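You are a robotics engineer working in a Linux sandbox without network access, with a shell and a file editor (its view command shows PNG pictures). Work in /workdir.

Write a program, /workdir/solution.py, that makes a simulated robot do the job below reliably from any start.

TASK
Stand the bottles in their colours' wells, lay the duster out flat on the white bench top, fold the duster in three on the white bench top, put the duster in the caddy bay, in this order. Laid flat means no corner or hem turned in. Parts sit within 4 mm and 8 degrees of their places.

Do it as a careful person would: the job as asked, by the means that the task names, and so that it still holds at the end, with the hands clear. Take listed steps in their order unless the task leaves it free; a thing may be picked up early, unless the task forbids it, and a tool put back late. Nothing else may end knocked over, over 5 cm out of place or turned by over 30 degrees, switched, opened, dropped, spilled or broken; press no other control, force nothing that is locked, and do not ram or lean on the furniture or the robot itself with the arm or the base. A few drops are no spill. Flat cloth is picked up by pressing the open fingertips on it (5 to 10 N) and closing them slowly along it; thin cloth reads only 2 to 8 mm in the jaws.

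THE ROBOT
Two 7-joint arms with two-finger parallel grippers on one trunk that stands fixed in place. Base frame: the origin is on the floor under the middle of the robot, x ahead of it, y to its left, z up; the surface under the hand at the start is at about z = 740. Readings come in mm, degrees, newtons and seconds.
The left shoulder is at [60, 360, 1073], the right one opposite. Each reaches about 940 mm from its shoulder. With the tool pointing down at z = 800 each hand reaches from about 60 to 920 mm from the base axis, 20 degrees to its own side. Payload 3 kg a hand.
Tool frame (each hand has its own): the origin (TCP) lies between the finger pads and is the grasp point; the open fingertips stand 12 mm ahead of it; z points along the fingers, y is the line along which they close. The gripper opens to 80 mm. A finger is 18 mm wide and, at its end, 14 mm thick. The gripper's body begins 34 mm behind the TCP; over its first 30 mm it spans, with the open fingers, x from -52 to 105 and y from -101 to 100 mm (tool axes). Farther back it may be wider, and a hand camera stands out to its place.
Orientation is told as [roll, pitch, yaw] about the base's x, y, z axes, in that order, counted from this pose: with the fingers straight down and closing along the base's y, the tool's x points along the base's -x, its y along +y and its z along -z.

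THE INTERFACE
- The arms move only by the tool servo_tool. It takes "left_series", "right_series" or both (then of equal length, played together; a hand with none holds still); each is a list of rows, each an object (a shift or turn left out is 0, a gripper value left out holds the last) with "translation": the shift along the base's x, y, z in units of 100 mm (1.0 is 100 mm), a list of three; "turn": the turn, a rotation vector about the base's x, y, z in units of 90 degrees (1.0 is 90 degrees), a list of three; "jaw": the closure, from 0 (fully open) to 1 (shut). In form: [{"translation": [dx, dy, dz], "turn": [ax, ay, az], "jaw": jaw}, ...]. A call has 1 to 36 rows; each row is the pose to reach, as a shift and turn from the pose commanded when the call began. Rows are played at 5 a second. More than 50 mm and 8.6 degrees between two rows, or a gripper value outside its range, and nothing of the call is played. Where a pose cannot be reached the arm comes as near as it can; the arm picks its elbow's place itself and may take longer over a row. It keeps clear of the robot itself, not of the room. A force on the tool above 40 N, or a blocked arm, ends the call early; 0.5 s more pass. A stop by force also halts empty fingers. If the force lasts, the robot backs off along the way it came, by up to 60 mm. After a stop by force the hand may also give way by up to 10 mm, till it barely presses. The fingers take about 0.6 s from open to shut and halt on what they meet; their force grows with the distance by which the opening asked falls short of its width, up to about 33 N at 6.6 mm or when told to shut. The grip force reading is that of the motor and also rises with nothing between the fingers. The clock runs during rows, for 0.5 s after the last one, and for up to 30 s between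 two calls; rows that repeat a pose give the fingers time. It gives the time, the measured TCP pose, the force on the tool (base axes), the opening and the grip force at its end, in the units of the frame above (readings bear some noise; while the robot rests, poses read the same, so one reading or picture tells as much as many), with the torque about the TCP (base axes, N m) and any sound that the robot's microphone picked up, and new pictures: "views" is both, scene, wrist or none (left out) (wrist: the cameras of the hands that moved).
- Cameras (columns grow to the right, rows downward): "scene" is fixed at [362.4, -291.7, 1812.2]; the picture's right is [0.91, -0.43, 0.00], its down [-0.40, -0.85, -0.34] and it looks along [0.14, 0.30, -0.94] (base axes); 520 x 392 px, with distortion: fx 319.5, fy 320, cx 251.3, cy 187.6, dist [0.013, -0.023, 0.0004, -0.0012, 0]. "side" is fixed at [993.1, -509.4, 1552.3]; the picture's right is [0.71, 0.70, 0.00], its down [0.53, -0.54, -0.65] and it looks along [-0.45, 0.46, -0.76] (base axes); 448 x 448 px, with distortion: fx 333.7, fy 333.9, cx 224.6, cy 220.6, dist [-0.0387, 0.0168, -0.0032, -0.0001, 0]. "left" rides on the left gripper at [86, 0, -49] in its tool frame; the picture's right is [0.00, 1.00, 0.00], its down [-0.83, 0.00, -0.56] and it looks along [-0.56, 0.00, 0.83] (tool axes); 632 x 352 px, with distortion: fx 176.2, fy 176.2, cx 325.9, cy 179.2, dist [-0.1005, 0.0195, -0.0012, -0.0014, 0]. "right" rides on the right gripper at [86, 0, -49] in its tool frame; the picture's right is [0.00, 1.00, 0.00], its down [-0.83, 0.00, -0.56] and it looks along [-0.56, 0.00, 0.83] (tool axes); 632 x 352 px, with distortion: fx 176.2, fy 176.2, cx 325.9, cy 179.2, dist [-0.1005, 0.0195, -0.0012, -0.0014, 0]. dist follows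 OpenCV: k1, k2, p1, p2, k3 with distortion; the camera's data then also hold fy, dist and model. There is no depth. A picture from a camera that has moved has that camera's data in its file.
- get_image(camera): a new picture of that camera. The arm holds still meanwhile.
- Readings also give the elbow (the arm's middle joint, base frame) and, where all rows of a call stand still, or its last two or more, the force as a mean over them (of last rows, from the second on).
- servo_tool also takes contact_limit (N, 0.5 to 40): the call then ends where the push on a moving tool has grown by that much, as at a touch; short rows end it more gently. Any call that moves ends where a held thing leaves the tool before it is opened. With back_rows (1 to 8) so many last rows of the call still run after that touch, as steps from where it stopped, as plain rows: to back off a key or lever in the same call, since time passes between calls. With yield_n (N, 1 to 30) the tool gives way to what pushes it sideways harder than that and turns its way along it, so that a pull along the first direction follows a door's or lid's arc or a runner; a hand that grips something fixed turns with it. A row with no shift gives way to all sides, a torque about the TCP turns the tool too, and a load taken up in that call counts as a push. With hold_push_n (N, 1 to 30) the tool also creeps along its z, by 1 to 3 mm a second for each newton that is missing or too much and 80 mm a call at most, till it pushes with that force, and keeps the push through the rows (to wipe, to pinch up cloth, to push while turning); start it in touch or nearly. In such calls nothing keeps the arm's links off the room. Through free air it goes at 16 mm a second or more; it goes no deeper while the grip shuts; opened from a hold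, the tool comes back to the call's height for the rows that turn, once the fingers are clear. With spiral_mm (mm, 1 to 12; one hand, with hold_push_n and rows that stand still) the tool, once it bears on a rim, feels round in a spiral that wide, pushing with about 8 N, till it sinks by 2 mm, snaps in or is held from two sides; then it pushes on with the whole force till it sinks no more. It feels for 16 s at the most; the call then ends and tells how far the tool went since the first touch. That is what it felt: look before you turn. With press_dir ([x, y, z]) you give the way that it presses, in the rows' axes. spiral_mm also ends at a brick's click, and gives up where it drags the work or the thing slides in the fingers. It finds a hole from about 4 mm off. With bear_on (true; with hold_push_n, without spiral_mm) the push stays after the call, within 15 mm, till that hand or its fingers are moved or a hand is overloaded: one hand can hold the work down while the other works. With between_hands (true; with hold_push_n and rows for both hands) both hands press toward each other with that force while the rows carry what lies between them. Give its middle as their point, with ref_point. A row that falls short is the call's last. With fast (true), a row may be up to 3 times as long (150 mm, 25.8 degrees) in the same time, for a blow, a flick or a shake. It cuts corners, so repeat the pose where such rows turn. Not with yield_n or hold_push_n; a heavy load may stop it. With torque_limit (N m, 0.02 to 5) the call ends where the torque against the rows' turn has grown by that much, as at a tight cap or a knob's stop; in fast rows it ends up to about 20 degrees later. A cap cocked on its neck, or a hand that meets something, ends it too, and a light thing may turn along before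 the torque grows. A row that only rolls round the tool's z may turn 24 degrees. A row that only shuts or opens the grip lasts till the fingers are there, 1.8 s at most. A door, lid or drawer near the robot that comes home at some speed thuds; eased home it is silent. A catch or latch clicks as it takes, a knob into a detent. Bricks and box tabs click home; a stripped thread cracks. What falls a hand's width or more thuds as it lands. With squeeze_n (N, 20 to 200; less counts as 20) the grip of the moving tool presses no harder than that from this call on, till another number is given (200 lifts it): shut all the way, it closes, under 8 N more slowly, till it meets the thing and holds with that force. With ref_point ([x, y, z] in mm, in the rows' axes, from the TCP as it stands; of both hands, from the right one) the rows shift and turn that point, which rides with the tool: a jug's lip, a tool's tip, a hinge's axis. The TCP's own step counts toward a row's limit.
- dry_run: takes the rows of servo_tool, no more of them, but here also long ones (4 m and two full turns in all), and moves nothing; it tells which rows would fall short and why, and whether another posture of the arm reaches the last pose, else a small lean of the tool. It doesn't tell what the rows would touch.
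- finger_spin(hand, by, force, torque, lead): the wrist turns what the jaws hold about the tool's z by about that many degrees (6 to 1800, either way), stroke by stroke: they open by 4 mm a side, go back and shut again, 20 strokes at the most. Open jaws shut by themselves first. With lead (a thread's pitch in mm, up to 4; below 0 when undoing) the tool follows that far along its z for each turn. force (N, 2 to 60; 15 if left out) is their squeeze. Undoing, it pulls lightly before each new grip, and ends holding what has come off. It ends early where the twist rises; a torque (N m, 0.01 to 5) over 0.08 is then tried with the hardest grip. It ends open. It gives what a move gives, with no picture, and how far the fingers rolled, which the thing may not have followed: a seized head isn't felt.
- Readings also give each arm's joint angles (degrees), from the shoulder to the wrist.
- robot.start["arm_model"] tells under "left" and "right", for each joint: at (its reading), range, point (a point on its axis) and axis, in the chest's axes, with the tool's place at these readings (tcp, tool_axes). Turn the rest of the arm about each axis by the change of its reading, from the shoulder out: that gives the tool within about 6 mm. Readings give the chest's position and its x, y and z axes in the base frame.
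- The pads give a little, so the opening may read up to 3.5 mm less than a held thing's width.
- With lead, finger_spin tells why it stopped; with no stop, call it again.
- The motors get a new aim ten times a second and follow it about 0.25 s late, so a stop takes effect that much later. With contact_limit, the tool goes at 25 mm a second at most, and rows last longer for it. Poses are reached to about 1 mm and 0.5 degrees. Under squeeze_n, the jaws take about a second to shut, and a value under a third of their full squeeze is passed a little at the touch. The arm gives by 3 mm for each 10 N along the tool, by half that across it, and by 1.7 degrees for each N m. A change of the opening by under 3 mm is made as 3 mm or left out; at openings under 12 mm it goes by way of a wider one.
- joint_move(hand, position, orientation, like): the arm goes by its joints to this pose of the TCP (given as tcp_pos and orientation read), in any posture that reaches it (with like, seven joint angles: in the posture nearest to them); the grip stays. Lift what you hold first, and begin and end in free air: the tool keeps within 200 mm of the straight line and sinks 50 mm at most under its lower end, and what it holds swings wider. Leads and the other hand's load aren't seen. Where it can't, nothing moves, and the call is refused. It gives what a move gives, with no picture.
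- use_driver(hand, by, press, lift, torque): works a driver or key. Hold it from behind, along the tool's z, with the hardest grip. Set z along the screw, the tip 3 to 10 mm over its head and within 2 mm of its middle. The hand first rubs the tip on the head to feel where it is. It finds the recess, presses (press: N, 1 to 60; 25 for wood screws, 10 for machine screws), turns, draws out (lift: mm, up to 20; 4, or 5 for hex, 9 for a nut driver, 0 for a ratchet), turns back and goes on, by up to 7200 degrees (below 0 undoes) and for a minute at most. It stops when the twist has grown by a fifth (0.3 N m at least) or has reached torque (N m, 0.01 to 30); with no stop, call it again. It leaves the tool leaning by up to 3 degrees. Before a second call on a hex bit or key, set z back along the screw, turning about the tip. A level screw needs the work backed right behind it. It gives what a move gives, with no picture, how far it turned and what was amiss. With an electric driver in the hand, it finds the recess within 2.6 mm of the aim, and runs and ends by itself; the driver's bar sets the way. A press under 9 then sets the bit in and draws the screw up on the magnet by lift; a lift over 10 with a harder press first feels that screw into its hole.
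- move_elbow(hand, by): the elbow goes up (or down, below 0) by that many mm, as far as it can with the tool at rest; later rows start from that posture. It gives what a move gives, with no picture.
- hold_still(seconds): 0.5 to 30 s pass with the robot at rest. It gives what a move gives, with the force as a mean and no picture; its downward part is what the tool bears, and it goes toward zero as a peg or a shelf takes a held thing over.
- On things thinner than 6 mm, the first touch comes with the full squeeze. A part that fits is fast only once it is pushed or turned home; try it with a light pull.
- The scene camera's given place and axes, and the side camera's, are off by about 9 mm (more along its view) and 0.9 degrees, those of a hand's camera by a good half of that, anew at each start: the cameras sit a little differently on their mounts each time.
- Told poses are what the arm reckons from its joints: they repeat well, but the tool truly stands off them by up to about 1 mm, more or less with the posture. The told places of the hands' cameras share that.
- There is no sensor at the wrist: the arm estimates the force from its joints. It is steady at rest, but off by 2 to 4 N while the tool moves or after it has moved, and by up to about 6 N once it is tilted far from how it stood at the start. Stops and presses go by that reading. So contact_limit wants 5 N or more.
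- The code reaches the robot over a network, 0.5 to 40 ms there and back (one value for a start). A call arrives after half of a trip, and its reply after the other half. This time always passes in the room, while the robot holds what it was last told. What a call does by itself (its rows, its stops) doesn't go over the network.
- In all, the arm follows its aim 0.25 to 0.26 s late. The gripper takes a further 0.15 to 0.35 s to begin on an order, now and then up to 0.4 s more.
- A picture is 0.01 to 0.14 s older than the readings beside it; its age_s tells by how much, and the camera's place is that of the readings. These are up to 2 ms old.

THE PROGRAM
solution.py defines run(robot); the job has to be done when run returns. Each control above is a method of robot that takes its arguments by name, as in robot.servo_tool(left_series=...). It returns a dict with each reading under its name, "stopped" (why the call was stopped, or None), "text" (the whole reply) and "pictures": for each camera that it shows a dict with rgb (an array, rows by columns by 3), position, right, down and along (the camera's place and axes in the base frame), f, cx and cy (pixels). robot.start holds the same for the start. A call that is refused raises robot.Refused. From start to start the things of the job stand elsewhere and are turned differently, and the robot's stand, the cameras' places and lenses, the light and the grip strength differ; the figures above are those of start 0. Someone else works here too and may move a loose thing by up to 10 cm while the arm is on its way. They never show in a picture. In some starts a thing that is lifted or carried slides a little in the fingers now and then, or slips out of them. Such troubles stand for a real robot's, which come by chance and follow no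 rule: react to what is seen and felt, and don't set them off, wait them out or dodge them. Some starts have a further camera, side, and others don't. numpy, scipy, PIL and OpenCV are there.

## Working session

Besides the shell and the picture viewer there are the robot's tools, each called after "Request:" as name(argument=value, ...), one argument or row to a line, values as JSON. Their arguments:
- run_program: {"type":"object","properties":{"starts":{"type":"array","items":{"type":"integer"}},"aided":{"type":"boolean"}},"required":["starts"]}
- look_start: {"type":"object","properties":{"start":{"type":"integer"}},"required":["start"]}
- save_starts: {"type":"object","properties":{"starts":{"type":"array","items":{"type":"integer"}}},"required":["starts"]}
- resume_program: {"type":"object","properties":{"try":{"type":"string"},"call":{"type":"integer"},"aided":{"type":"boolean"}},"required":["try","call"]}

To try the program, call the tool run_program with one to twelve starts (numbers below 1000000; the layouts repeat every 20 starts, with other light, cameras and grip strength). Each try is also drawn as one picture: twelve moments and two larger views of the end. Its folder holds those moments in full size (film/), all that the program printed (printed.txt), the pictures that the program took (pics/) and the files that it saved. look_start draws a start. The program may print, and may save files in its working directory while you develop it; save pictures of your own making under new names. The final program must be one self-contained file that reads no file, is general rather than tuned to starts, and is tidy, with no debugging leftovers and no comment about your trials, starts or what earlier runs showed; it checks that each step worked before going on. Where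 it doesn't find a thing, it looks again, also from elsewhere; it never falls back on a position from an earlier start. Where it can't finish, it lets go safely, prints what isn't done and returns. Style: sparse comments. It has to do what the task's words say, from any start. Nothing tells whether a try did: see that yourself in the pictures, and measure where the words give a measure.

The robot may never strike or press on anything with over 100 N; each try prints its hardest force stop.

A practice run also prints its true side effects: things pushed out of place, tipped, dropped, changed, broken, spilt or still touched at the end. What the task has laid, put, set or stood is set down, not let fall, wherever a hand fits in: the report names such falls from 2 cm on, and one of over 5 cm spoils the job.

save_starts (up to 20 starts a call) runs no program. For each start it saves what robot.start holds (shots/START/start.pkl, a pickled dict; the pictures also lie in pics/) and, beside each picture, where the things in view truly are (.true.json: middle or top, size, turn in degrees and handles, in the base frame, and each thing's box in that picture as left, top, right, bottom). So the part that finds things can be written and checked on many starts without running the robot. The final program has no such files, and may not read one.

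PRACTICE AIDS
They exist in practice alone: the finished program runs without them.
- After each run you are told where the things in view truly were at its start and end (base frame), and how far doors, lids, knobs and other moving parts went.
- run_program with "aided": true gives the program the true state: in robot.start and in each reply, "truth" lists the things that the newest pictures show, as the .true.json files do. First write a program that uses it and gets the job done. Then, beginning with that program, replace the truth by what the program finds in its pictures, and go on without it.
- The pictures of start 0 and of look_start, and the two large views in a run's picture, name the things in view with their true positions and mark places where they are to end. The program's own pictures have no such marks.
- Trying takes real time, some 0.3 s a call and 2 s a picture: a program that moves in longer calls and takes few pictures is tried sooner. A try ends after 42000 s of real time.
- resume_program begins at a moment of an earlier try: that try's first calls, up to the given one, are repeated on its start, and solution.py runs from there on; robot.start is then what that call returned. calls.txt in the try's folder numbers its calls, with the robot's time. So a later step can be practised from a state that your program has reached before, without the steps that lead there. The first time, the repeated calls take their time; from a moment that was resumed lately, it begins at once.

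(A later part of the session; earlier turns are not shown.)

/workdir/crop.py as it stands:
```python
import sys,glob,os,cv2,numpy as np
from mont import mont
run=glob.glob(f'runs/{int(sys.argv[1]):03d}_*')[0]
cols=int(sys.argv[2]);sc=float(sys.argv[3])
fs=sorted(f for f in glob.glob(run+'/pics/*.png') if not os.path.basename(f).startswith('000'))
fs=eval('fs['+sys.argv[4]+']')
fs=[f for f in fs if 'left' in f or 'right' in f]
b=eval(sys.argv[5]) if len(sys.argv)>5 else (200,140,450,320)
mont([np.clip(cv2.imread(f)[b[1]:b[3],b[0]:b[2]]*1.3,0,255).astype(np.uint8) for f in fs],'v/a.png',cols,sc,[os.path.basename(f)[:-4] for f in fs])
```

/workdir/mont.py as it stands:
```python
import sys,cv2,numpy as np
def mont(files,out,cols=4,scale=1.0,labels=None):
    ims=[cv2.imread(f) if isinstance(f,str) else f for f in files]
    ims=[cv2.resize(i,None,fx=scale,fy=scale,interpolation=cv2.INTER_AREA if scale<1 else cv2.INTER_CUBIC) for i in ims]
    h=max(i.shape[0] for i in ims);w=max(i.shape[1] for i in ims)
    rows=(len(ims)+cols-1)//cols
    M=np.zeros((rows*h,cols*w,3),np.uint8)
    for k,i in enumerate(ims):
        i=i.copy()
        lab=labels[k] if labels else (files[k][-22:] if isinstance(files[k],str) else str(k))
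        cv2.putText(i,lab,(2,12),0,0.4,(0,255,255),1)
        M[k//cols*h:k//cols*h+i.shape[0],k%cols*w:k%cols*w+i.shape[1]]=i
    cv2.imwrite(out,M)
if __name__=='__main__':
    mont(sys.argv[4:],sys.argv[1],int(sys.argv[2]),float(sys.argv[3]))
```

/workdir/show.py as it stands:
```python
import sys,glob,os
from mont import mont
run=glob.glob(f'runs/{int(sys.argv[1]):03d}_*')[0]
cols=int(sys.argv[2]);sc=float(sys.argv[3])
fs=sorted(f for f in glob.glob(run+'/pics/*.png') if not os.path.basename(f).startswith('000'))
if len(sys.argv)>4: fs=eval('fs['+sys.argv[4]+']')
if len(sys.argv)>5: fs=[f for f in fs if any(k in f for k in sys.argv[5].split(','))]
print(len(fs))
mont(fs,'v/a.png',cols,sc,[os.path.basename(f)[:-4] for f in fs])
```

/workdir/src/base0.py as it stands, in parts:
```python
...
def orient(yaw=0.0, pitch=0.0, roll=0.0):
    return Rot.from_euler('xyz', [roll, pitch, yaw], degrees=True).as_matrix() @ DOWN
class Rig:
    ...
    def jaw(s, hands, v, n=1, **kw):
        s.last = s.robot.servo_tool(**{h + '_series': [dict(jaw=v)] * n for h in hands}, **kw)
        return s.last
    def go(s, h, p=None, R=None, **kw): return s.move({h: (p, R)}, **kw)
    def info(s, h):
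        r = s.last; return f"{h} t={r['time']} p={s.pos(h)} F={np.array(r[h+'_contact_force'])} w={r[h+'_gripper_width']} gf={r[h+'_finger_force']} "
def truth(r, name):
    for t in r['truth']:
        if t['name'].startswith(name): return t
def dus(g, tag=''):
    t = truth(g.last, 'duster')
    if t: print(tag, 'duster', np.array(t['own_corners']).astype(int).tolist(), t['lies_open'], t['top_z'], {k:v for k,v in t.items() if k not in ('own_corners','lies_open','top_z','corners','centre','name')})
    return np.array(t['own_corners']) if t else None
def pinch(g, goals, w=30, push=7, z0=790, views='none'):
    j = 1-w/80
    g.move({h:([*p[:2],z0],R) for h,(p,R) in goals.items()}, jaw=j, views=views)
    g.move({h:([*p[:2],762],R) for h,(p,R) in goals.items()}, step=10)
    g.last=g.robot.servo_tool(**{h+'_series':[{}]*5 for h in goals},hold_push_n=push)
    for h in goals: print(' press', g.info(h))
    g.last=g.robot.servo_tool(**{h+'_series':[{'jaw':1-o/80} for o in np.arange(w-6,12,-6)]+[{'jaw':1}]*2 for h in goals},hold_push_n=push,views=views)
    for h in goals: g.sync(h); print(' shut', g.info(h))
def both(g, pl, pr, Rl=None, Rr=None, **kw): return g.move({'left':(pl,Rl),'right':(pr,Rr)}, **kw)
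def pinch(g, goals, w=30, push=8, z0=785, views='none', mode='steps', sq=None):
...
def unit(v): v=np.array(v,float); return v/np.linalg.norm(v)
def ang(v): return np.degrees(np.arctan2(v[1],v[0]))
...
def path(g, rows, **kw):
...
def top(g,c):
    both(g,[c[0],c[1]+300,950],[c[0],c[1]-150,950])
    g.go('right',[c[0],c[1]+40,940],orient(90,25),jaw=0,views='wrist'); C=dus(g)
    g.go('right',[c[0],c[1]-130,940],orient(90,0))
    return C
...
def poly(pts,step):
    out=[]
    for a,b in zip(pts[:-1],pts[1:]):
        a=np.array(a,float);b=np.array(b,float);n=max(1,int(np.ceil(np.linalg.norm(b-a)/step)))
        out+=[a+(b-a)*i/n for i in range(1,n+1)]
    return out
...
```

Request:
resume_program(
  try="011_start0",
  call=115,
  aided=true,
)

```text
start 0: the program ran to its end; ended at 411 s after 121 calls; force stops 0; side effects: none; picture: runs/014_start0/film.png
truly, at the start (base frame, mm): glass cleaner bottle middle [425.0, 234.0, 818.0], turned 104.0 degrees; bath cleaner bottle middle [735.0, 175.0, 818.0], turned -12.0 degrees; wood polish bottle middle [765.0, 369.0, 818.0], turned 138.0 degrees; air freshener bottle middle [607.0, 210.0, 818.0], turned 55.0 degrees; duster middle [498.0, 61.0, 756.0], its own corners [[530.0, 73.0, 742.0], [598.0, -12.0, 742.0], [473.0, -46.0, 751.0], [394.0, 107.0, 746.0]], 44% lying open; white bench top top [745.0, -100.0, 740.0], turned -90.0 degrees; caddy bay top [575.0, -363.0, 744.0], turned -90.0 degrees; caddy middle [575.0, -400.0, 767.0], turned -90.0 degrees; caddy leaflet middle [902.0, 17.0, 873.0], turned -85.0 degrees
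truly, at the end (base frame, mm): glass cleaner bottle middle [689.0, -474.0, 822.0], turned 101.0 degrees; bath cleaner bottle middle [612.0, -475.0, 822.0], turned -9.0 degrees; wood polish bottle middle [629.0, -198.0, 764.0], turned 164.0 degrees; air freshener bottle middle [460.0, -475.0, 822.0], turned 56.0 degrees; duster middle [578.0, -1.0, 743.0], its own corners [[719.0, 103.0, 744.0], [700.0, -121.0, 742.0], [443.0, -113.0, 742.0], [466.0, 117.0, 742.0]], 95% lying open; white bench top top [745.0, -100.0, 740.0], turned -90.0 degrees; caddy bay top [575.0, -363.0, 744.0], turned -90.0 degrees; caddy leaflet middle [902.0, 17.0, 873.0], turned -85.0 degrees; caddy middle [575.0, -400.0, 767.0], turned -90.0 degrees
 duster [[706, 222, 744], [708, -15, 742], [460, -24, 742], [455, 204, 742]] 0.97 753.0 {}
one 36 4 z=755.4 Fz=8.1 w dt 5.5 w=7.7 gf=4.1 |  w=3.9 gf=32.2 [ 12.1 -12.9  22.1] []
one 30 3 z=755.7 Fz=4.9 w dt 5.5 w=4.6 gf=9.4 | w=4.5 gf=9.5 [19.4  6.6 23.6] []
one 24 3 z=755.5 Fz=8.4 w dt 1.5 w=0.0 gf=23.8 |  w=0.0 gf=23.2 [ 15.2 -19.2  41.5] []
tiny1 36 4 z=755.7 Fz=6.3 w dt 5.7 w=8.2 gf=4.1 |  w=3.9 gf=27.8 [19.4  9.  22.6] []
tiny1 30 3 z=756.2 Fz=4.2 w dt 5.7 w=4.0 gf=10.0 | w=3.9 gf=9.4 [ 10.  -12.   21.4] []
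tiny1 24 3 z=755.4 Fz=9.5 w dt 1.7 w=6.8 gf=23.0 |  w=3.7 gf=12.5 [15.   1.3 16. ] []
move 36 4 z=755.6 Fz=8.1 w dt 1.4 w=4.1 gf=30.2 |  w=4.0 gf=30.2 [ 15.6 -11.1  23.3] []
move 30 3 z=756.1 Fz=4.6 w dt 1.3 w=4.5 gf=10.6 | w=4.5 gf=10.8 [17.7  0.9 14.4] []
move 24 3 z=755.7 Fz=7.5 w dt 1.3 w=2.4 gf=33.1 |  w=2.4 gf=33.4 [11.2 -8.8 30.1] []
fast 36 4 z=755.7 Fz=8.3 w dt 5.5 w=6.4 gf=3.7 |  w=4.0 gf=32.7 [19.4  7.3 22. ] []
fast 30 3 z=756.0 Fz=4.7 w dt 2.1 w=4.1 gf=33.2 |  w=4.0 gf=32.6 [15.4 -9.9 23.5] []
fast 24 3 z=755.7 Fz=8.0 w dt 1.9 w=6.4 gf=25.8 | w=6.0 gf=24.9 [16.7  1.7 14.6] []
sq 36 4 z=755.4 Fz=7.9 w dt 1.8 w=4.2 gf=24.7 |  w=4.2 gf=24.4 [ 14.  -11.2  22. ] []
sq 30 3 z=756.0 Fz=4.8 w dt 2.1 w=4.0 gf=33.2 |  w=3.9 gf=33.3 [15.5  0.9 13.9] []
sq 24 3 z=755.6 Fz=7.4 w dt 1.9  w=3.7 gf=33.4 |  w=3.6 gf=33.3 [  4.9 -21.7  25.1] []
 duster [[719, 103, 744], [700, -121, 742], [443, -113, 742], [466, 117, 742]] 0.95 753.0 {}
```

```bash
cd /workdir; cat >> src/base0.py <<'E'
def edge2(g,cl,cr,w=30,o=3,along=15,sign=1):
    e=unit(cl[:2]-cr[:2]); n=np.array([-e[1],e[0]])*sign
    pl=cl[:2]-e*along+n*(o+w/2); pr=cr[:2]+e*along+n*(o+w/2)
    both(g,[*pl,820],[*pr,820],orient(ang(e)-180),orient(ang(e)))
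    ok=pinch(g,{'left':(pl,orient(ang(e)-180)),'right':(pr,orient(ang(e)))},w=w,lift=12,squeeze_n=40,push=7)
    return pl,pr,e,n
def fold(g,pl,pr,n,pts,sweep,wo=50,spread=0):
    e=unit(pl-pr)
    H=(('left',pl+e*spread),('right',pr-e*spread)); R0={h:g.cmd[h][1] for h,_ in H}; ax=np.cross([0,0,1],[*n,0])
    mk=lambda P:{h:[([*(p+n*s),z],Rot.from_rotvec(ax*r,degrees=True).as_matrix()@R0[h]) for s,z,r in P] for h,p in H}
    path(g,mk(poly([(0,766,0)]+pts,9))); dus(g,'folded'); g.robot.get_image(camera='right'); print(g.info('left'))
    g.jaw(['left','right'],1-wo/80,1); dus(g); g.robot.get_image(camera='right')
    path(g,mk(poly(pts[-1:]+sweep,8))); g.robot.get_image(camera='right'); g.robot.get_image(camera='left'); return dus(g,'up')
E
cat src/base0.py > solution.py; cat >> solution.py <<'E'
def run(robot):
    g = Rig(robot); t0=time.time()
    g.last=dict(g.last,truth=robot.get_image(camera='right')['truth'])
    C = dus(g)
    pl,pr,e,n=edge2(g,C[0],C[1],along=15,o=1)
    C=fold(g,pl,pr,n,[(25,800,0),(70,815,20),(125,795,35)],[(165,800,35),(165,830,0)])
    pl,pr,e,n=edge2(g,C[3],C[2],sign=-1,along=15,o=1)
    C=fold(g,pl,pr,n,[(25,800,0),(70,815,20),(130,797,35)],[(170,802,35),(170,830,0)])
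    C=top(g,(570,100)); print(truth(g.last,'duster')['corners'])
E
```

```text
(no output)
```

Request:
resume_program(
  try="011_start0",
  call=115,
  aided=true,
)

```text
start 0: the program ran to its end; ended at 272 s after 31 calls; force stops 0; side effects: none; picture: runs/015_start0/film.png
truly, at the start (base frame, mm): glass cleaner bottle middle [425.0, 234.0, 818.0], turned 104.0 degrees; bath cleaner bottle middle [735.0, 175.0, 818.0], turned -12.0 degrees; wood polish bottle middle [765.0, 369.0, 818.0], turned 138.0 degrees; air freshener bottle middle [607.0, 210.0, 818.0], turned 55.0 degrees; duster middle [498.0, 61.0, 756.0], its own corners [[530.0, 73.0, 742.0], [598.0, -12.0, 742.0], [473.0, -46.0, 751.0], [394.0, 107.0, 746.0]], 44% lying open; white bench top top [745.0, -100.0, 740.0], turned -90.0 degrees; caddy bay top [575.0, -363.0, 744.0], turned -90.0 degrees; caddy middle [575.0, -400.0, 767.0], turned -90.0 degrees; caddy leaflet middle [902.0, 17.0, 873.0], turned -85.0 degrees
truly, at the end (base frame, mm): glass cleaner bottle middle [689.0, -474.0, 822.0], turned 101.0 degrees; bath cleaner bottle middle [612.0, -475.0, 822.0], turned -9.0 degrees; wood polish bottle middle [629.0, -198.0, 764.0], turned 164.0 degrees; air freshener bottle middle [460.0, -475.0, 822.0], turned 56.0 degrees; duster middle [581.0, 101.0, 751.0], its own corners [[563.0, 223.0, 756.0], [571.0, -12.0, 755.0], [634.0, -12.0, 746.0], [609.0, 207.0, 767.0]], 31% lying open; white bench top top [745.0, -100.0, 740.0], turned -90.0 degrees; caddy bay top [575.0, -363.0, 744.0], turned -90.0 degrees; caddy leaflet middle [902.0, 17.0, 873.0], turned -85.0 degrees; caddy middle [575.0, -400.0, 767.0], turned -90.0 degrees
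 duster [[706, 222, 744], [708, -15, 742], [460, -24, 742], [455, 204, 742]] 0.97 753.0 {}
 press 0 l:z=754.5 Fz=7.1 w=30.0 gf=0.4 r:z=755.5 Fz=7.1 w=30.1 gf=0.3 t=231.9
 shut l:z=754.5 Fz=7.0 w=3.6 gf=32.8 r:z=755.6 Fz=5.5 w=4.2 gf=32.8 t=234.2
 lift l:z=765.5 Fz=-1.3 w=3.5 gf=33.5 r:z=765.9 Fz=-1.1 w=4.2 gf=32.9 t=235.1
folded duster [[575, 221, 781], [575, -16, 783], [460, -19, 742], [464, 210, 742]] 0.64 800.0 {}
left t=239.4 p=[563.8 206.4 793.6] F=[1.  0.1 0.1] w=3.1 gf=33.3 
 duster [[547, 225, 759], [541, -12, 758], [461, -19, 742], [464, 210, 742]] 0.65 759.0 {}
up duster [[547, 225, 759], [542, -10, 762], [461, -19, 742], [464, 210, 742]] 0.65 762.0 {}
 press 1 l:z=754.9 Fz=6.6 w=29.8 gf=0.2 r:z=755.8 Fz=6.0 w=29.5 gf=0.0 t=250.2
 shut l:z=755.2 Fz=8.6 w=4.3 gf=8.2 r:z=755.8 Fz=6.5 w=4.1 gf=32.9 t=255.7
 lift l:z=765.4 Fz=-1.1 w=2.9 gf=3.3 r:z=766.1 Fz=-1.6 w=4.0 gf=33.4 t=256.6
folded duster [[566, 223, 753], [571, -13, 757], [598, -19, 785], [576, 189, 776]] 0.28 801.0 {}
left t=260.9 p=[608.2 193.8 795.6] F=[-0.1 -1.7  1.5] w=1.9 gf=32.6 
 duster [[563, 223, 755], [572, -12, 755], [617, -8, 774], [609, 207, 767]] 0.31 774.0 {}
up duster [[563, 223, 756], [571, -12, 755], [634, -12, 746], [609, 207, 767]] 0.31 774.0 {}
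 duster [[563, 223, 756], [571, -12, 755], [634, -12, 746], [609, 207, 767]] 0.31 774.0 {}
[[634.0, -12.0, 746.0], [624.0, 221.0, 745.0], [543.0, 223.0, 746.0], [548.0, -23.0, 752.0]]
```

```bash
cd /workdir; python3 crop.py 15 5 1.1 -9: "(150,60,500,320)"
```

```text
(no output)
```

View /workdir/v/a.png

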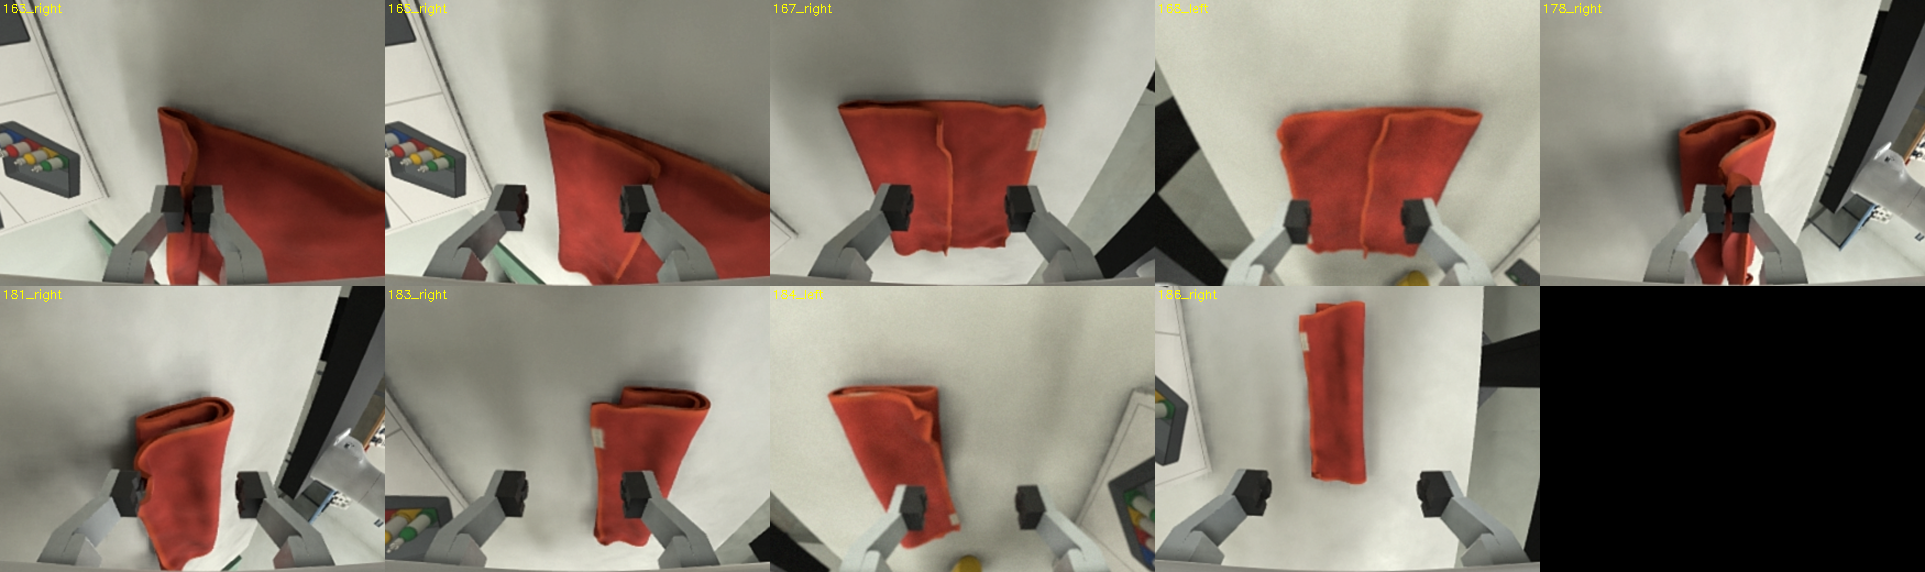

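```bash
cd /workdir; cat src/base0.py > solution.py; cat >> solution.py <<'E'
def run(robot):
    g = Rig(robot); t0=time.time()
    g.last=dict(g.last,truth=robot.get_image(camera='right')['truth'])
    C = dus(g)
    pl,pr,e,n=edge2(g,C[3],C[2],sign=-1,along=15,o=2)
    C=fold(g,pl,pr,n,[(25,800,0),(65,812,20),(108,795,35)],[(150,800,35),(150,830,0)])
    pl,pr,e,n=edge2(g,C[0],C[1],along=15,o=2)
    C=fold(g,pl,pr,n,[(25,800,0),(70,815,20),(118,797,35)],[(160,802,35),(160,830,0)])
    C=top(g,(570,100)); T=truth(g.last,'duster'); print(T['corners']); K=np.array(T['corners'])
    x0=np.sort(K[:,0])[:2].mean(); yc=K[:,1].mean(); h='right'; w=44
    pinch(g,{h:([x0+3+w/2,yc],orient(90))},w=w,z0=800,lift=30,squeeze_n=40); robot.get_image(camera=h); dus(g)
    g.go(h,[x0+40,yc,900],step=12,views='wrist'); dus(g); robot.get_image(camera='side')
    g.go(h,[575,-375,900],orient(0),step=20,turn=4,views='wrist'); dus(g); robot.get_image(camera='side')
    g.go(h,[575,-375,820],step=10,views='wrist'); dus(g)
    g.go(h,[575,-343,770],step=8,views='wrist'); dus(g); print(g.info(h))
    g.jaw([h],1-50/80,views='wrist'); g.go(h,[575,-343,850],step=10)
    g.go(h,[630,-350,950],orient(0,25),jaw=0,views='wrist'); dus(g); print(truth(g.last,'duster')['corners'])
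E
```

```text
(no output)
```

Request:
resume_program(
  try="011_start0",
  call=115,
  aided=true,
)

```text
start 0: the program ran to its end; ended at 295 s after 45 calls; force stops 0; side effects: none; picture: runs/016_start0/film.png
truly, at the start (base frame, mm): glass cleaner bottle middle [425.0, 234.0, 818.0], turned 104.0 degrees; bath cleaner bottle middle [735.0, 175.0, 818.0], turned -12.0 degrees; wood polish bottle middle [765.0, 369.0, 818.0], turned 138.0 degrees; air freshener bottle middle [607.0, 210.0, 818.0], turned 55.0 degrees; duster middle [498.0, 61.0, 756.0], its own corners [[530.0, 73.0, 742.0], [598.0, -12.0, 742.0], [473.0, -46.0, 751.0], [394.0, 107.0, 746.0]], 44% lying open; white bench top top [745.0, -100.0, 740.0], turned -90.0 degrees; caddy bay top [575.0, -363.0, 744.0], turned -90.0 degrees; caddy middle [575.0, -400.0, 767.0], turned -90.0 degrees; caddy leaflet middle [902.0, 17.0, 873.0], turned -85.0 degrees
truly, at the end (base frame, mm): glass cleaner bottle middle [689.0, -474.0, 822.0], turned 101.0 degrees; bath cleaner bottle middle [612.0, -475.0, 822.0], turned -9.0 degrees; wood polish bottle middle [629.0, -198.0, 764.0], turned 164.0 degrees; air freshener bottle middle [460.0, -475.0, 822.0], turned 56.0 degrees; duster middle [571.0, -378.0, 761.0], its own corners [[661.0, -330.0, 751.0], [484.0, -331.0, 758.0], [515.0, -360.0, 751.0], [616.0, -381.0, 760.0]], 25% lying open; white bench top top [745.0, -100.0, 740.0], turned -90.0 degrees; caddy bay top [575.0, -363.0, 744.0], turned -90.0 degrees; caddy middle [575.0, -400.0, 767.0], turned -90.0 degrees
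 duster [[706, 222, 744], [708, -15, 742], [460, -24, 742], [455, 204, 742]] 0.97 753.0 {}
 press 0 l:z=754.9 Fz=7.7 w=30.0 gf=0.4 r:z=755.8 Fz=7.5 w=30.0 gf=0.0 t=231.9
 shut l:z=755.2 Fz=7.6 w=4.3 gf=12.5 r:z=756.1 Fz=7.2 w=3.7 gf=32.5 t=237.4
 lift l:z=766.4 Fz=-0.4 w=3.9 gf=10.1 r:z=767.1 Fz=-0.1 w=3.7 gf=32.9 t=238.5
folded duster [[693, 227, 744], [705, -13, 742], [576, -22, 783], [559, 201, 781]] 0.63 802.0 {}
left t=242.4 p=[579.3 191.6 794.1] F=[-0.1 -0.9  1. ] w=3.4 gf=8.7 
 duster [[695, 227, 744], [703, -13, 742], [595, -8, 762], [582, 195, 777]] 0.63 783.0 {}
up duster [[695, 227, 744], [703, -13, 742], [631, -1, 754], [607, 210, 755]] 0.63 756.0 {}
 press 0 l:z=754.5 Fz=6.7 w=30.4 gf=0.0 r:z=755.7 Fz=6.6 w=29.8 gf=0.3 t=251.7
 shut l:z=754.9 Fz=8.1 w=3.9 gf=33.5 r:z=755.8 Fz=8.4 w=4.1 gf=32.6 t=254.2
 lift l:z=765.0 Fz=0.4 w=3.9 gf=33.2 r:z=765.8 Fz=1.0 w=4.0 gf=32.8 t=255.1
folded duster [[569, 222, 785], [583, -12, 783], [603, -7, 764], [597, 215, 763]] 0.29 794.0 {}
left t=259.0 p=[560.8 207.4 795.6] F=[0.7 0.5 1.1] w=3.9 gf=33.4 
 duster [[557, 223, 764], [563, -10, 769], [614, -6, 764], [615, 217, 758]] 0.34 772.0 {}
up duster [[557, 223, 764], [563, -10, 769], [614, -6, 764], [615, 217, 758]] 0.34 772.0 {}
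 duster [[557, 223, 764], [563, -10, 769], [614, -6, 764], [615, 217, 758]] 0.34 772.0 {}
[[628.0, -17.0, 758.0], [628.0, 229.0, 755.0], [543.0, 230.0, 743.0], [555.0, -17.0, 757.0]]
 press 0 r:z=758.6 Fz=8.4 w=43.8 gf=0.1 t=272.7
 shut r:z=758.6 Fz=8.1 w=4.5 gf=33.2 t=275.4
 lift r:z=787.7 Fz=0.7 w=4.3 gf=33.0 t=276.9
 duster [[551, 219, 768], [566, -11, 775], [608, -3, 763], [603, 213, 757]] 0.28 801.0 {}
 duster [[526, 163, 837], [515, 51, 843], [567, 39, 801], [577, 165, 798]] 0.19 911.0 {}
 duster [[620, -304, 839], [526, -304, 835], [522, -357, 793], [624, -364, 793]] 0.18 912.0 {}
 duster [[628, -324, 751], [498, -323, 761], [519, -353, 751], [615, -367, 762]] 0.23 831.0 {}
 duster [[661, -311, 753], [486, -320, 760], [516, -352, 751], [614, -358, 757]] 0.24 795.0 {}
right t=289.2 p=[ 574.9 -343.7  772.2] F=[2.  0.4 5.3] w=4.3 gf=33.1 
 duster [[661, -330, 751], [484, -331, 758], [515, -360, 751], [616, -381, 760]] 0.25 798.0 {}
[[661.0, -330.0, 751.0], [484.0, -331.0, 758.0], [469.0, -370.0, 746.0], [647.0, -410.0, 755.0]]
```

```bash
cd /workdir; python3 show.py 16 4 0.75 -12:
```

```text
12
```

View /workdir/v/a.png

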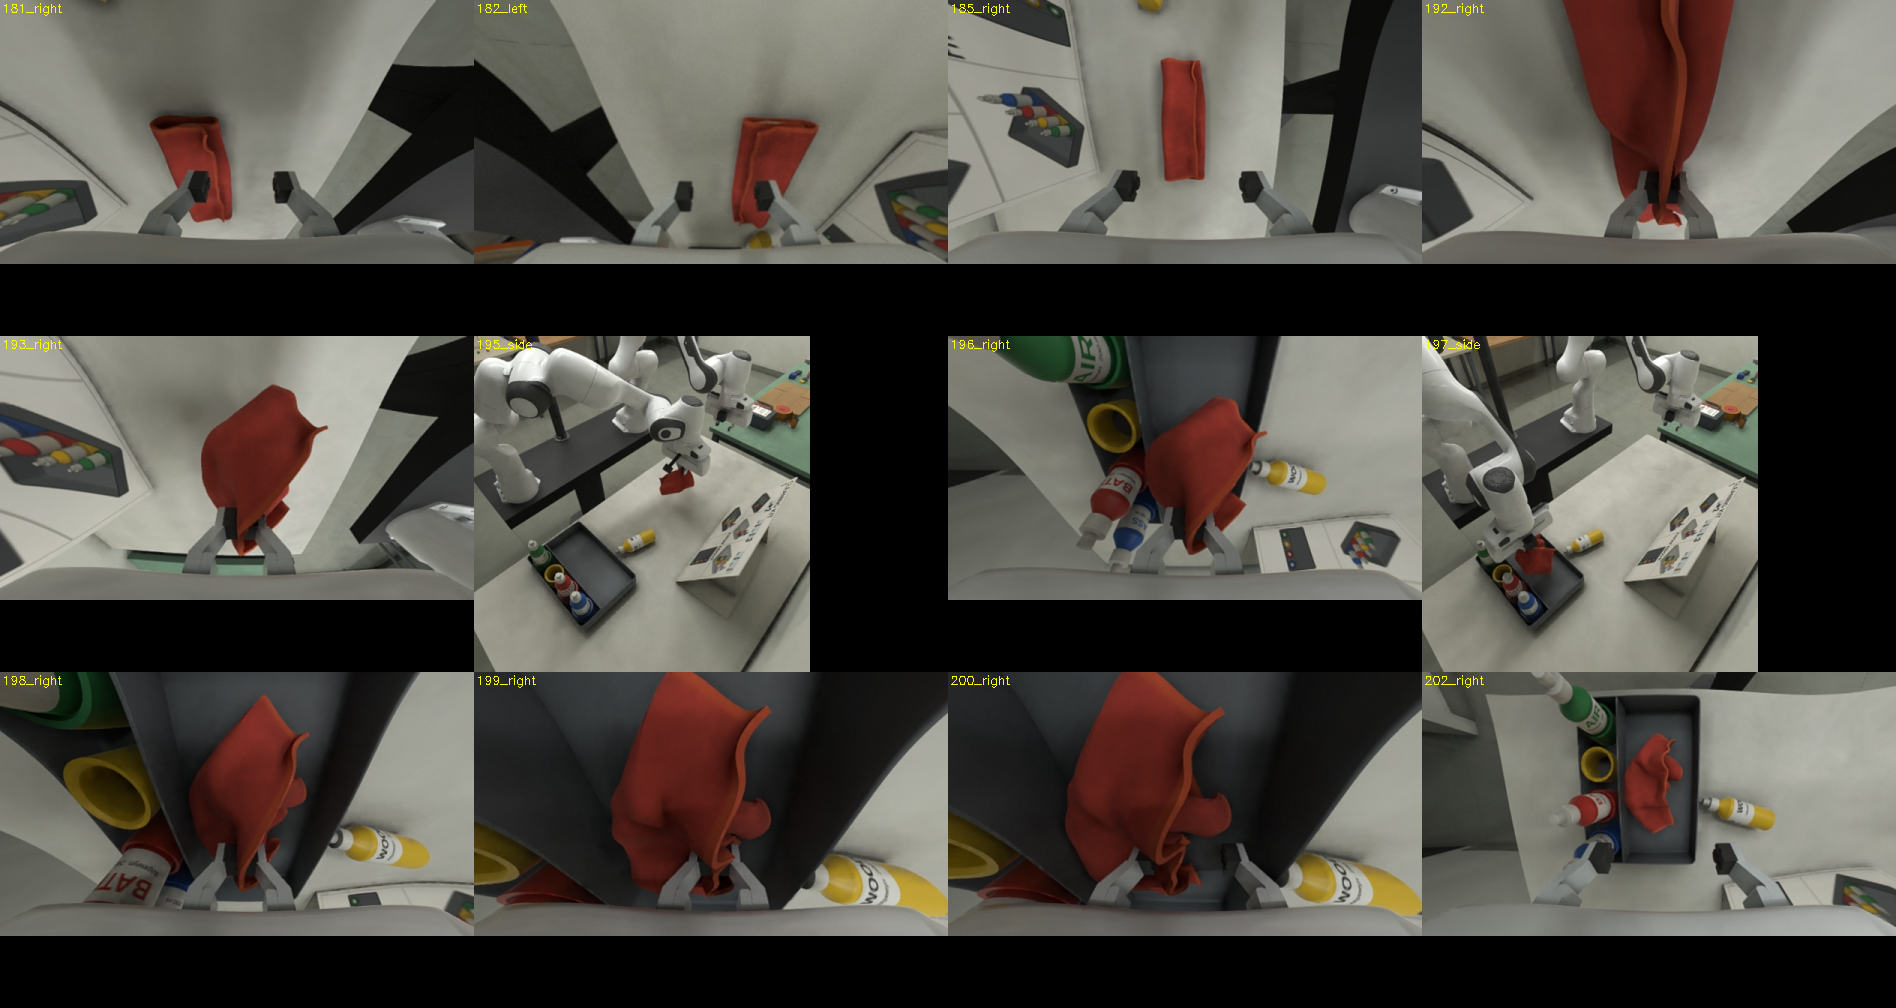

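```bash
cd /workdir; sed -n 143,150p runs/016_start0/calls.txt | tr '\n' ';'; cat src/base0.py > solution.py; cat >> solution.py <<'E'
def run(robot):
    g = Rig(robot); t0=time.time(); h='right'
    p=[588,106]
    g.go(h,[*p,800],orient(90),jaw=0); g.go(h,[*p,755],step=8,views='wrist'); print(g.info(h))
    g.jaw([h],1,squeeze_n=40); print(g.info(h)); dus(g)
    g.go(h,[*p,890],step=10,views='wrist'); dus(g); robot.get_image(camera='side')
    g.go(h,[575,-343,890],orient(0),step=20,turn=4); dus(g); robot.get_image(camera='side')
    g.go(h,[575,-343,768],step=8,views='wrist'); dus(g); print(g.info(h))
    g.jaw([h],1-70/80,views='wrist'); g.go(h,[575,-343,850],step=10)
    g.go(h,[630,-350,950],orient(0,25),jaw=0,views='wrist'); dus(g); print(truth(g.last,'duster')['corners'])
E
```

```text
143 265.2 s servo_tool;144 266.9 s servo_tool;145 268.4 s servo_tool;146 269.9 s servo_tool;147 271.4 s servo_tool;148 272.7 s servo_tool;149 275.4 s servo_tool;150 276.9 s servo_tool;
```

Request:
resume_program(
  try="016_start0",
  call=146,
  aided=true,
)

```text
start 0: the program ran to its end; ended at 293 s after 11 calls; force stops 0; side effects: none; picture: runs/017_start0/film.png
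truly, at the start (base frame, mm): glass cleaner bottle middle [425.0, 234.0, 818.0], turned 104.0 degrees; bath cleaner bottle middle [735.0, 175.0, 818.0], turned -12.0 degrees; wood polish bottle middle [765.0, 369.0, 818.0], turned 138.0 degrees; air freshener bottle middle [607.0, 210.0, 818.0], turned 55.0 degrees; duster middle [498.0, 61.0, 756.0], its own corners [[530.0, 73.0, 742.0], [598.0, -12.0, 742.0], [473.0, -46.0, 751.0], [394.0, 107.0, 746.0]], 44% lying open; white bench top top [745.0, -100.0, 740.0], turned -90.0 degrees; caddy bay top [575.0, -363.0, 744.0], turned -90.0 degrees; caddy middle [575.0, -400.0, 767.0], turned -90.0 degrees; caddy leaflet middle [902.0, 17.0, 873.0], turned -85.0 degrees
truly, at the end (base frame, mm): glass cleaner bottle middle [689.0, -469.0, 822.0], turned 101.0 degrees; bath cleaner bottle middle [613.0, -469.0, 822.0], turned -11.0 degrees; wood polish bottle middle [629.0, -198.0, 764.0], turned 164.0 degrees; air freshener bottle middle [460.0, -468.0, 822.0], turned 56.0 degrees; duster middle [573.0, -343.0, 760.0], its own corners [[685.0, -304.0, 761.0], [468.0, -380.0, 768.0], [499.0, -413.0, 757.0], [668.0, -349.0, 759.0]], 26% lying open; white bench top top [745.0, -100.0, 740.0], turned -90.0 degrees; caddy bay top [575.0, -357.0, 744.0], turned -90.0 degrees; caddy middle [575.0, -394.0, 767.0], turned -90.0 degrees
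right t=272.8 p=[588.8 106.4 757. ] F=[0.  0.2 5.2] w=79.9 gf=0.1 
right t=275.3 p=[589.3 106.8 759.1] F=[2.8 4.  6.2] w=8.9 gf=32.7 
 duster [[559, 218, 759], [596, -5, 762], [637, 12, 757], [618, 201, 756]] 0.24 783.0 {}
 duster [[536, 185, 839], [602, 12, 848], [635, 44, 835], [591, 188, 834]] 0.18 913.0 {}
 duster [[652, -298, 831], [489, -370, 843], [531, -389, 825], [646, -355, 825]] 0.17 914.0 {}
 duster [[680, -309, 761], [477, -385, 771], [508, -417, 757], [663, -354, 759]] 0.23 793.0 {}
right t=287.5 p=[ 574.5 -342.8  768.2] F=[ 1.6  1.2 -0.1] w=8.7 gf=32.3 
 duster [[685, -304, 761], [468, -380, 768], [499, -413, 757], [668, -349, 759]] 0.26 792.0 {}
[[680.0, -368.0, 761.0], [665.0, -289.0, 758.0], [452.0, -340.0, 759.0], [501.0, -426.0, 753.0]]
```

```bash
cd /workdir; python3 show.py 17 4 0.75 -7:; cp v/a.png v/b.png; cat src/base0.py > solution.py; cat >> solution.py <<'E'
def run(robot):
    g = Rig(robot); t0=time.time(); h='right'; w=50
    p=[590,-17-3+w/2]
    pinch(g,{h:(p,orient(0))},w=w,z0=800,lift=30,squeeze_n=40); robot.get_image(camera=h); dus(g)
    g.go(h,[590,150,940],step=15); g.go(h,[590,150,1060],step=15,views='wrist'); dus(g); robot.get_image(camera='side')
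    g.go(h,[705,-363,1060],orient(-90),step=20,turn=4); dus(g); robot.get_image(camera='side')
    g.go(h,[705,-363,1000],step=10); dus(g)
    g.go(h,[510,-363,800],step=12,views='wrist'); dus(g); print(g.info(h))
    g.go(h,[470,-363,768],step=8); dus(g); print(g.info(h))
    g.jaw([h],1-60/80,views='wrist'); g.go(h,[470,-363,900],step=15)
    g.go(h,[630,-350,950],orient(0,25),jaw=0,views='wrist'); dus(g); print(truth(g.last,'duster')['corners'])
E
```

```text
7
```

Request:
resume_program(
  try="016_start0",
  call=146,
  aided=true,
)

```text
start 0: the program ran to its end; ended at 306 s after 17 calls; force stops 0; side effects: none; picture: runs/018_start0/film.png
truly, at the start (base frame, mm): glass cleaner bottle middle [425.0, 234.0, 818.0], turned 104.0 degrees; bath cleaner bottle middle [735.0, 175.0, 818.0], turned -12.0 degrees; wood polish bottle middle [765.0, 369.0, 818.0], turned 138.0 degrees; air freshener bottle middle [607.0, 210.0, 818.0], turned 55.0 degrees; duster middle [498.0, 61.0, 756.0], its own corners [[530.0, 73.0, 742.0], [598.0, -12.0, 742.0], [473.0, -46.0, 751.0], [394.0, 107.0, 746.0]], 44% lying open; white bench top top [745.0, -100.0, 740.0], turned -90.0 degrees; caddy bay top [575.0, -363.0, 744.0], turned -90.0 degrees; caddy middle [575.0, -400.0, 767.0], turned -90.0 degrees; caddy leaflet middle [902.0, 17.0, 873.0], turned -85.0 degrees
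truly, at the end (base frame, mm): glass cleaner bottle middle [686.0, -473.0, 822.0], turned 102.0 degrees; bath cleaner bottle middle [610.0, -474.0, 822.0], turned -9.0 degrees; wood polish bottle middle [629.0, -198.0, 764.0], turned 164.0 degrees; air freshener bottle middle [457.0, -475.0, 822.0], turned 56.0 degrees; duster middle [561.0, -368.0, 752.0], its own corners [[676.0, -331.0, 764.0], [444.0, -343.0, 779.0], [446.0, -403.0, 760.0], [678.0, -387.0, 760.0]], 34% lying open; white bench top top [745.0, -100.0, 740.0], turned -90.0 degrees; caddy bay top [571.0, -362.0, 744.0], turned -90.0 degrees; caddy middle [571.0, -400.0, 767.0], turned -90.0 degrees
 press 0 r:z=759.4 Fz=7.4 w=49.7 gf=0.2 t=275.8
 shut r:z=759.4 Fz=6.5 w=5.2 gf=33.2 t=277.5
 lift r:z=788.1 Fz=-0.3 w=5.1 gf=32.6 t=279.0
 duster [[561, 208, 764], [568, 20, 805], [603, 0, 799], [618, 200, 757]] 0.31 812.0 {}
 duster [[558, 185, 839], [566, 164, 1075], [607, 145, 1068], [607, 197, 843]] 0.09 1081.0 {}
 duster [[743, -327, 840], [715, -344, 1078], [699, -394, 1066], [729, -384, 835]] 0.08 1079.0 {}
 duster [[733, -328, 793], [715, -344, 1017], [699, -394, 1005], [722, -382, 779]] 0.08 1019.0 {}
 duster [[705, -332, 765], [520, -344, 819], [496, -393, 801], [707, -386, 763]] 0.31 819.0 {}
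right t=297.4 p=[ 508.4 -363.9  798.2] F=[1.6 0.2 0.4] w=5.1 gf=32.8 
 duster [[679, -333, 764], [480, -346, 787], [457, -394, 772], [680, -388, 760]] 0.33 788.0 {}
right t=299.3 p=[ 469.  -364.8  767.2] F=[1.4 1.8 1.3] w=5.1 gf=33.4 
 duster [[676, -331, 764], [444, -343, 779], [446, -403, 760], [678, -387, 760]] 0.34 779.0 {}
[[681.0, -409.0, 749.0], [681.0, -318.0, 754.0], [441.0, -332.0, 759.0], [437.0, -411.0, 758.0]]
```

```bash
cd /workdir; python3 show.py 18 4 0.75 -7:; python3 mont.py v/a.png 1 0.9 v/b.png v/a.png
```

```text
7
```

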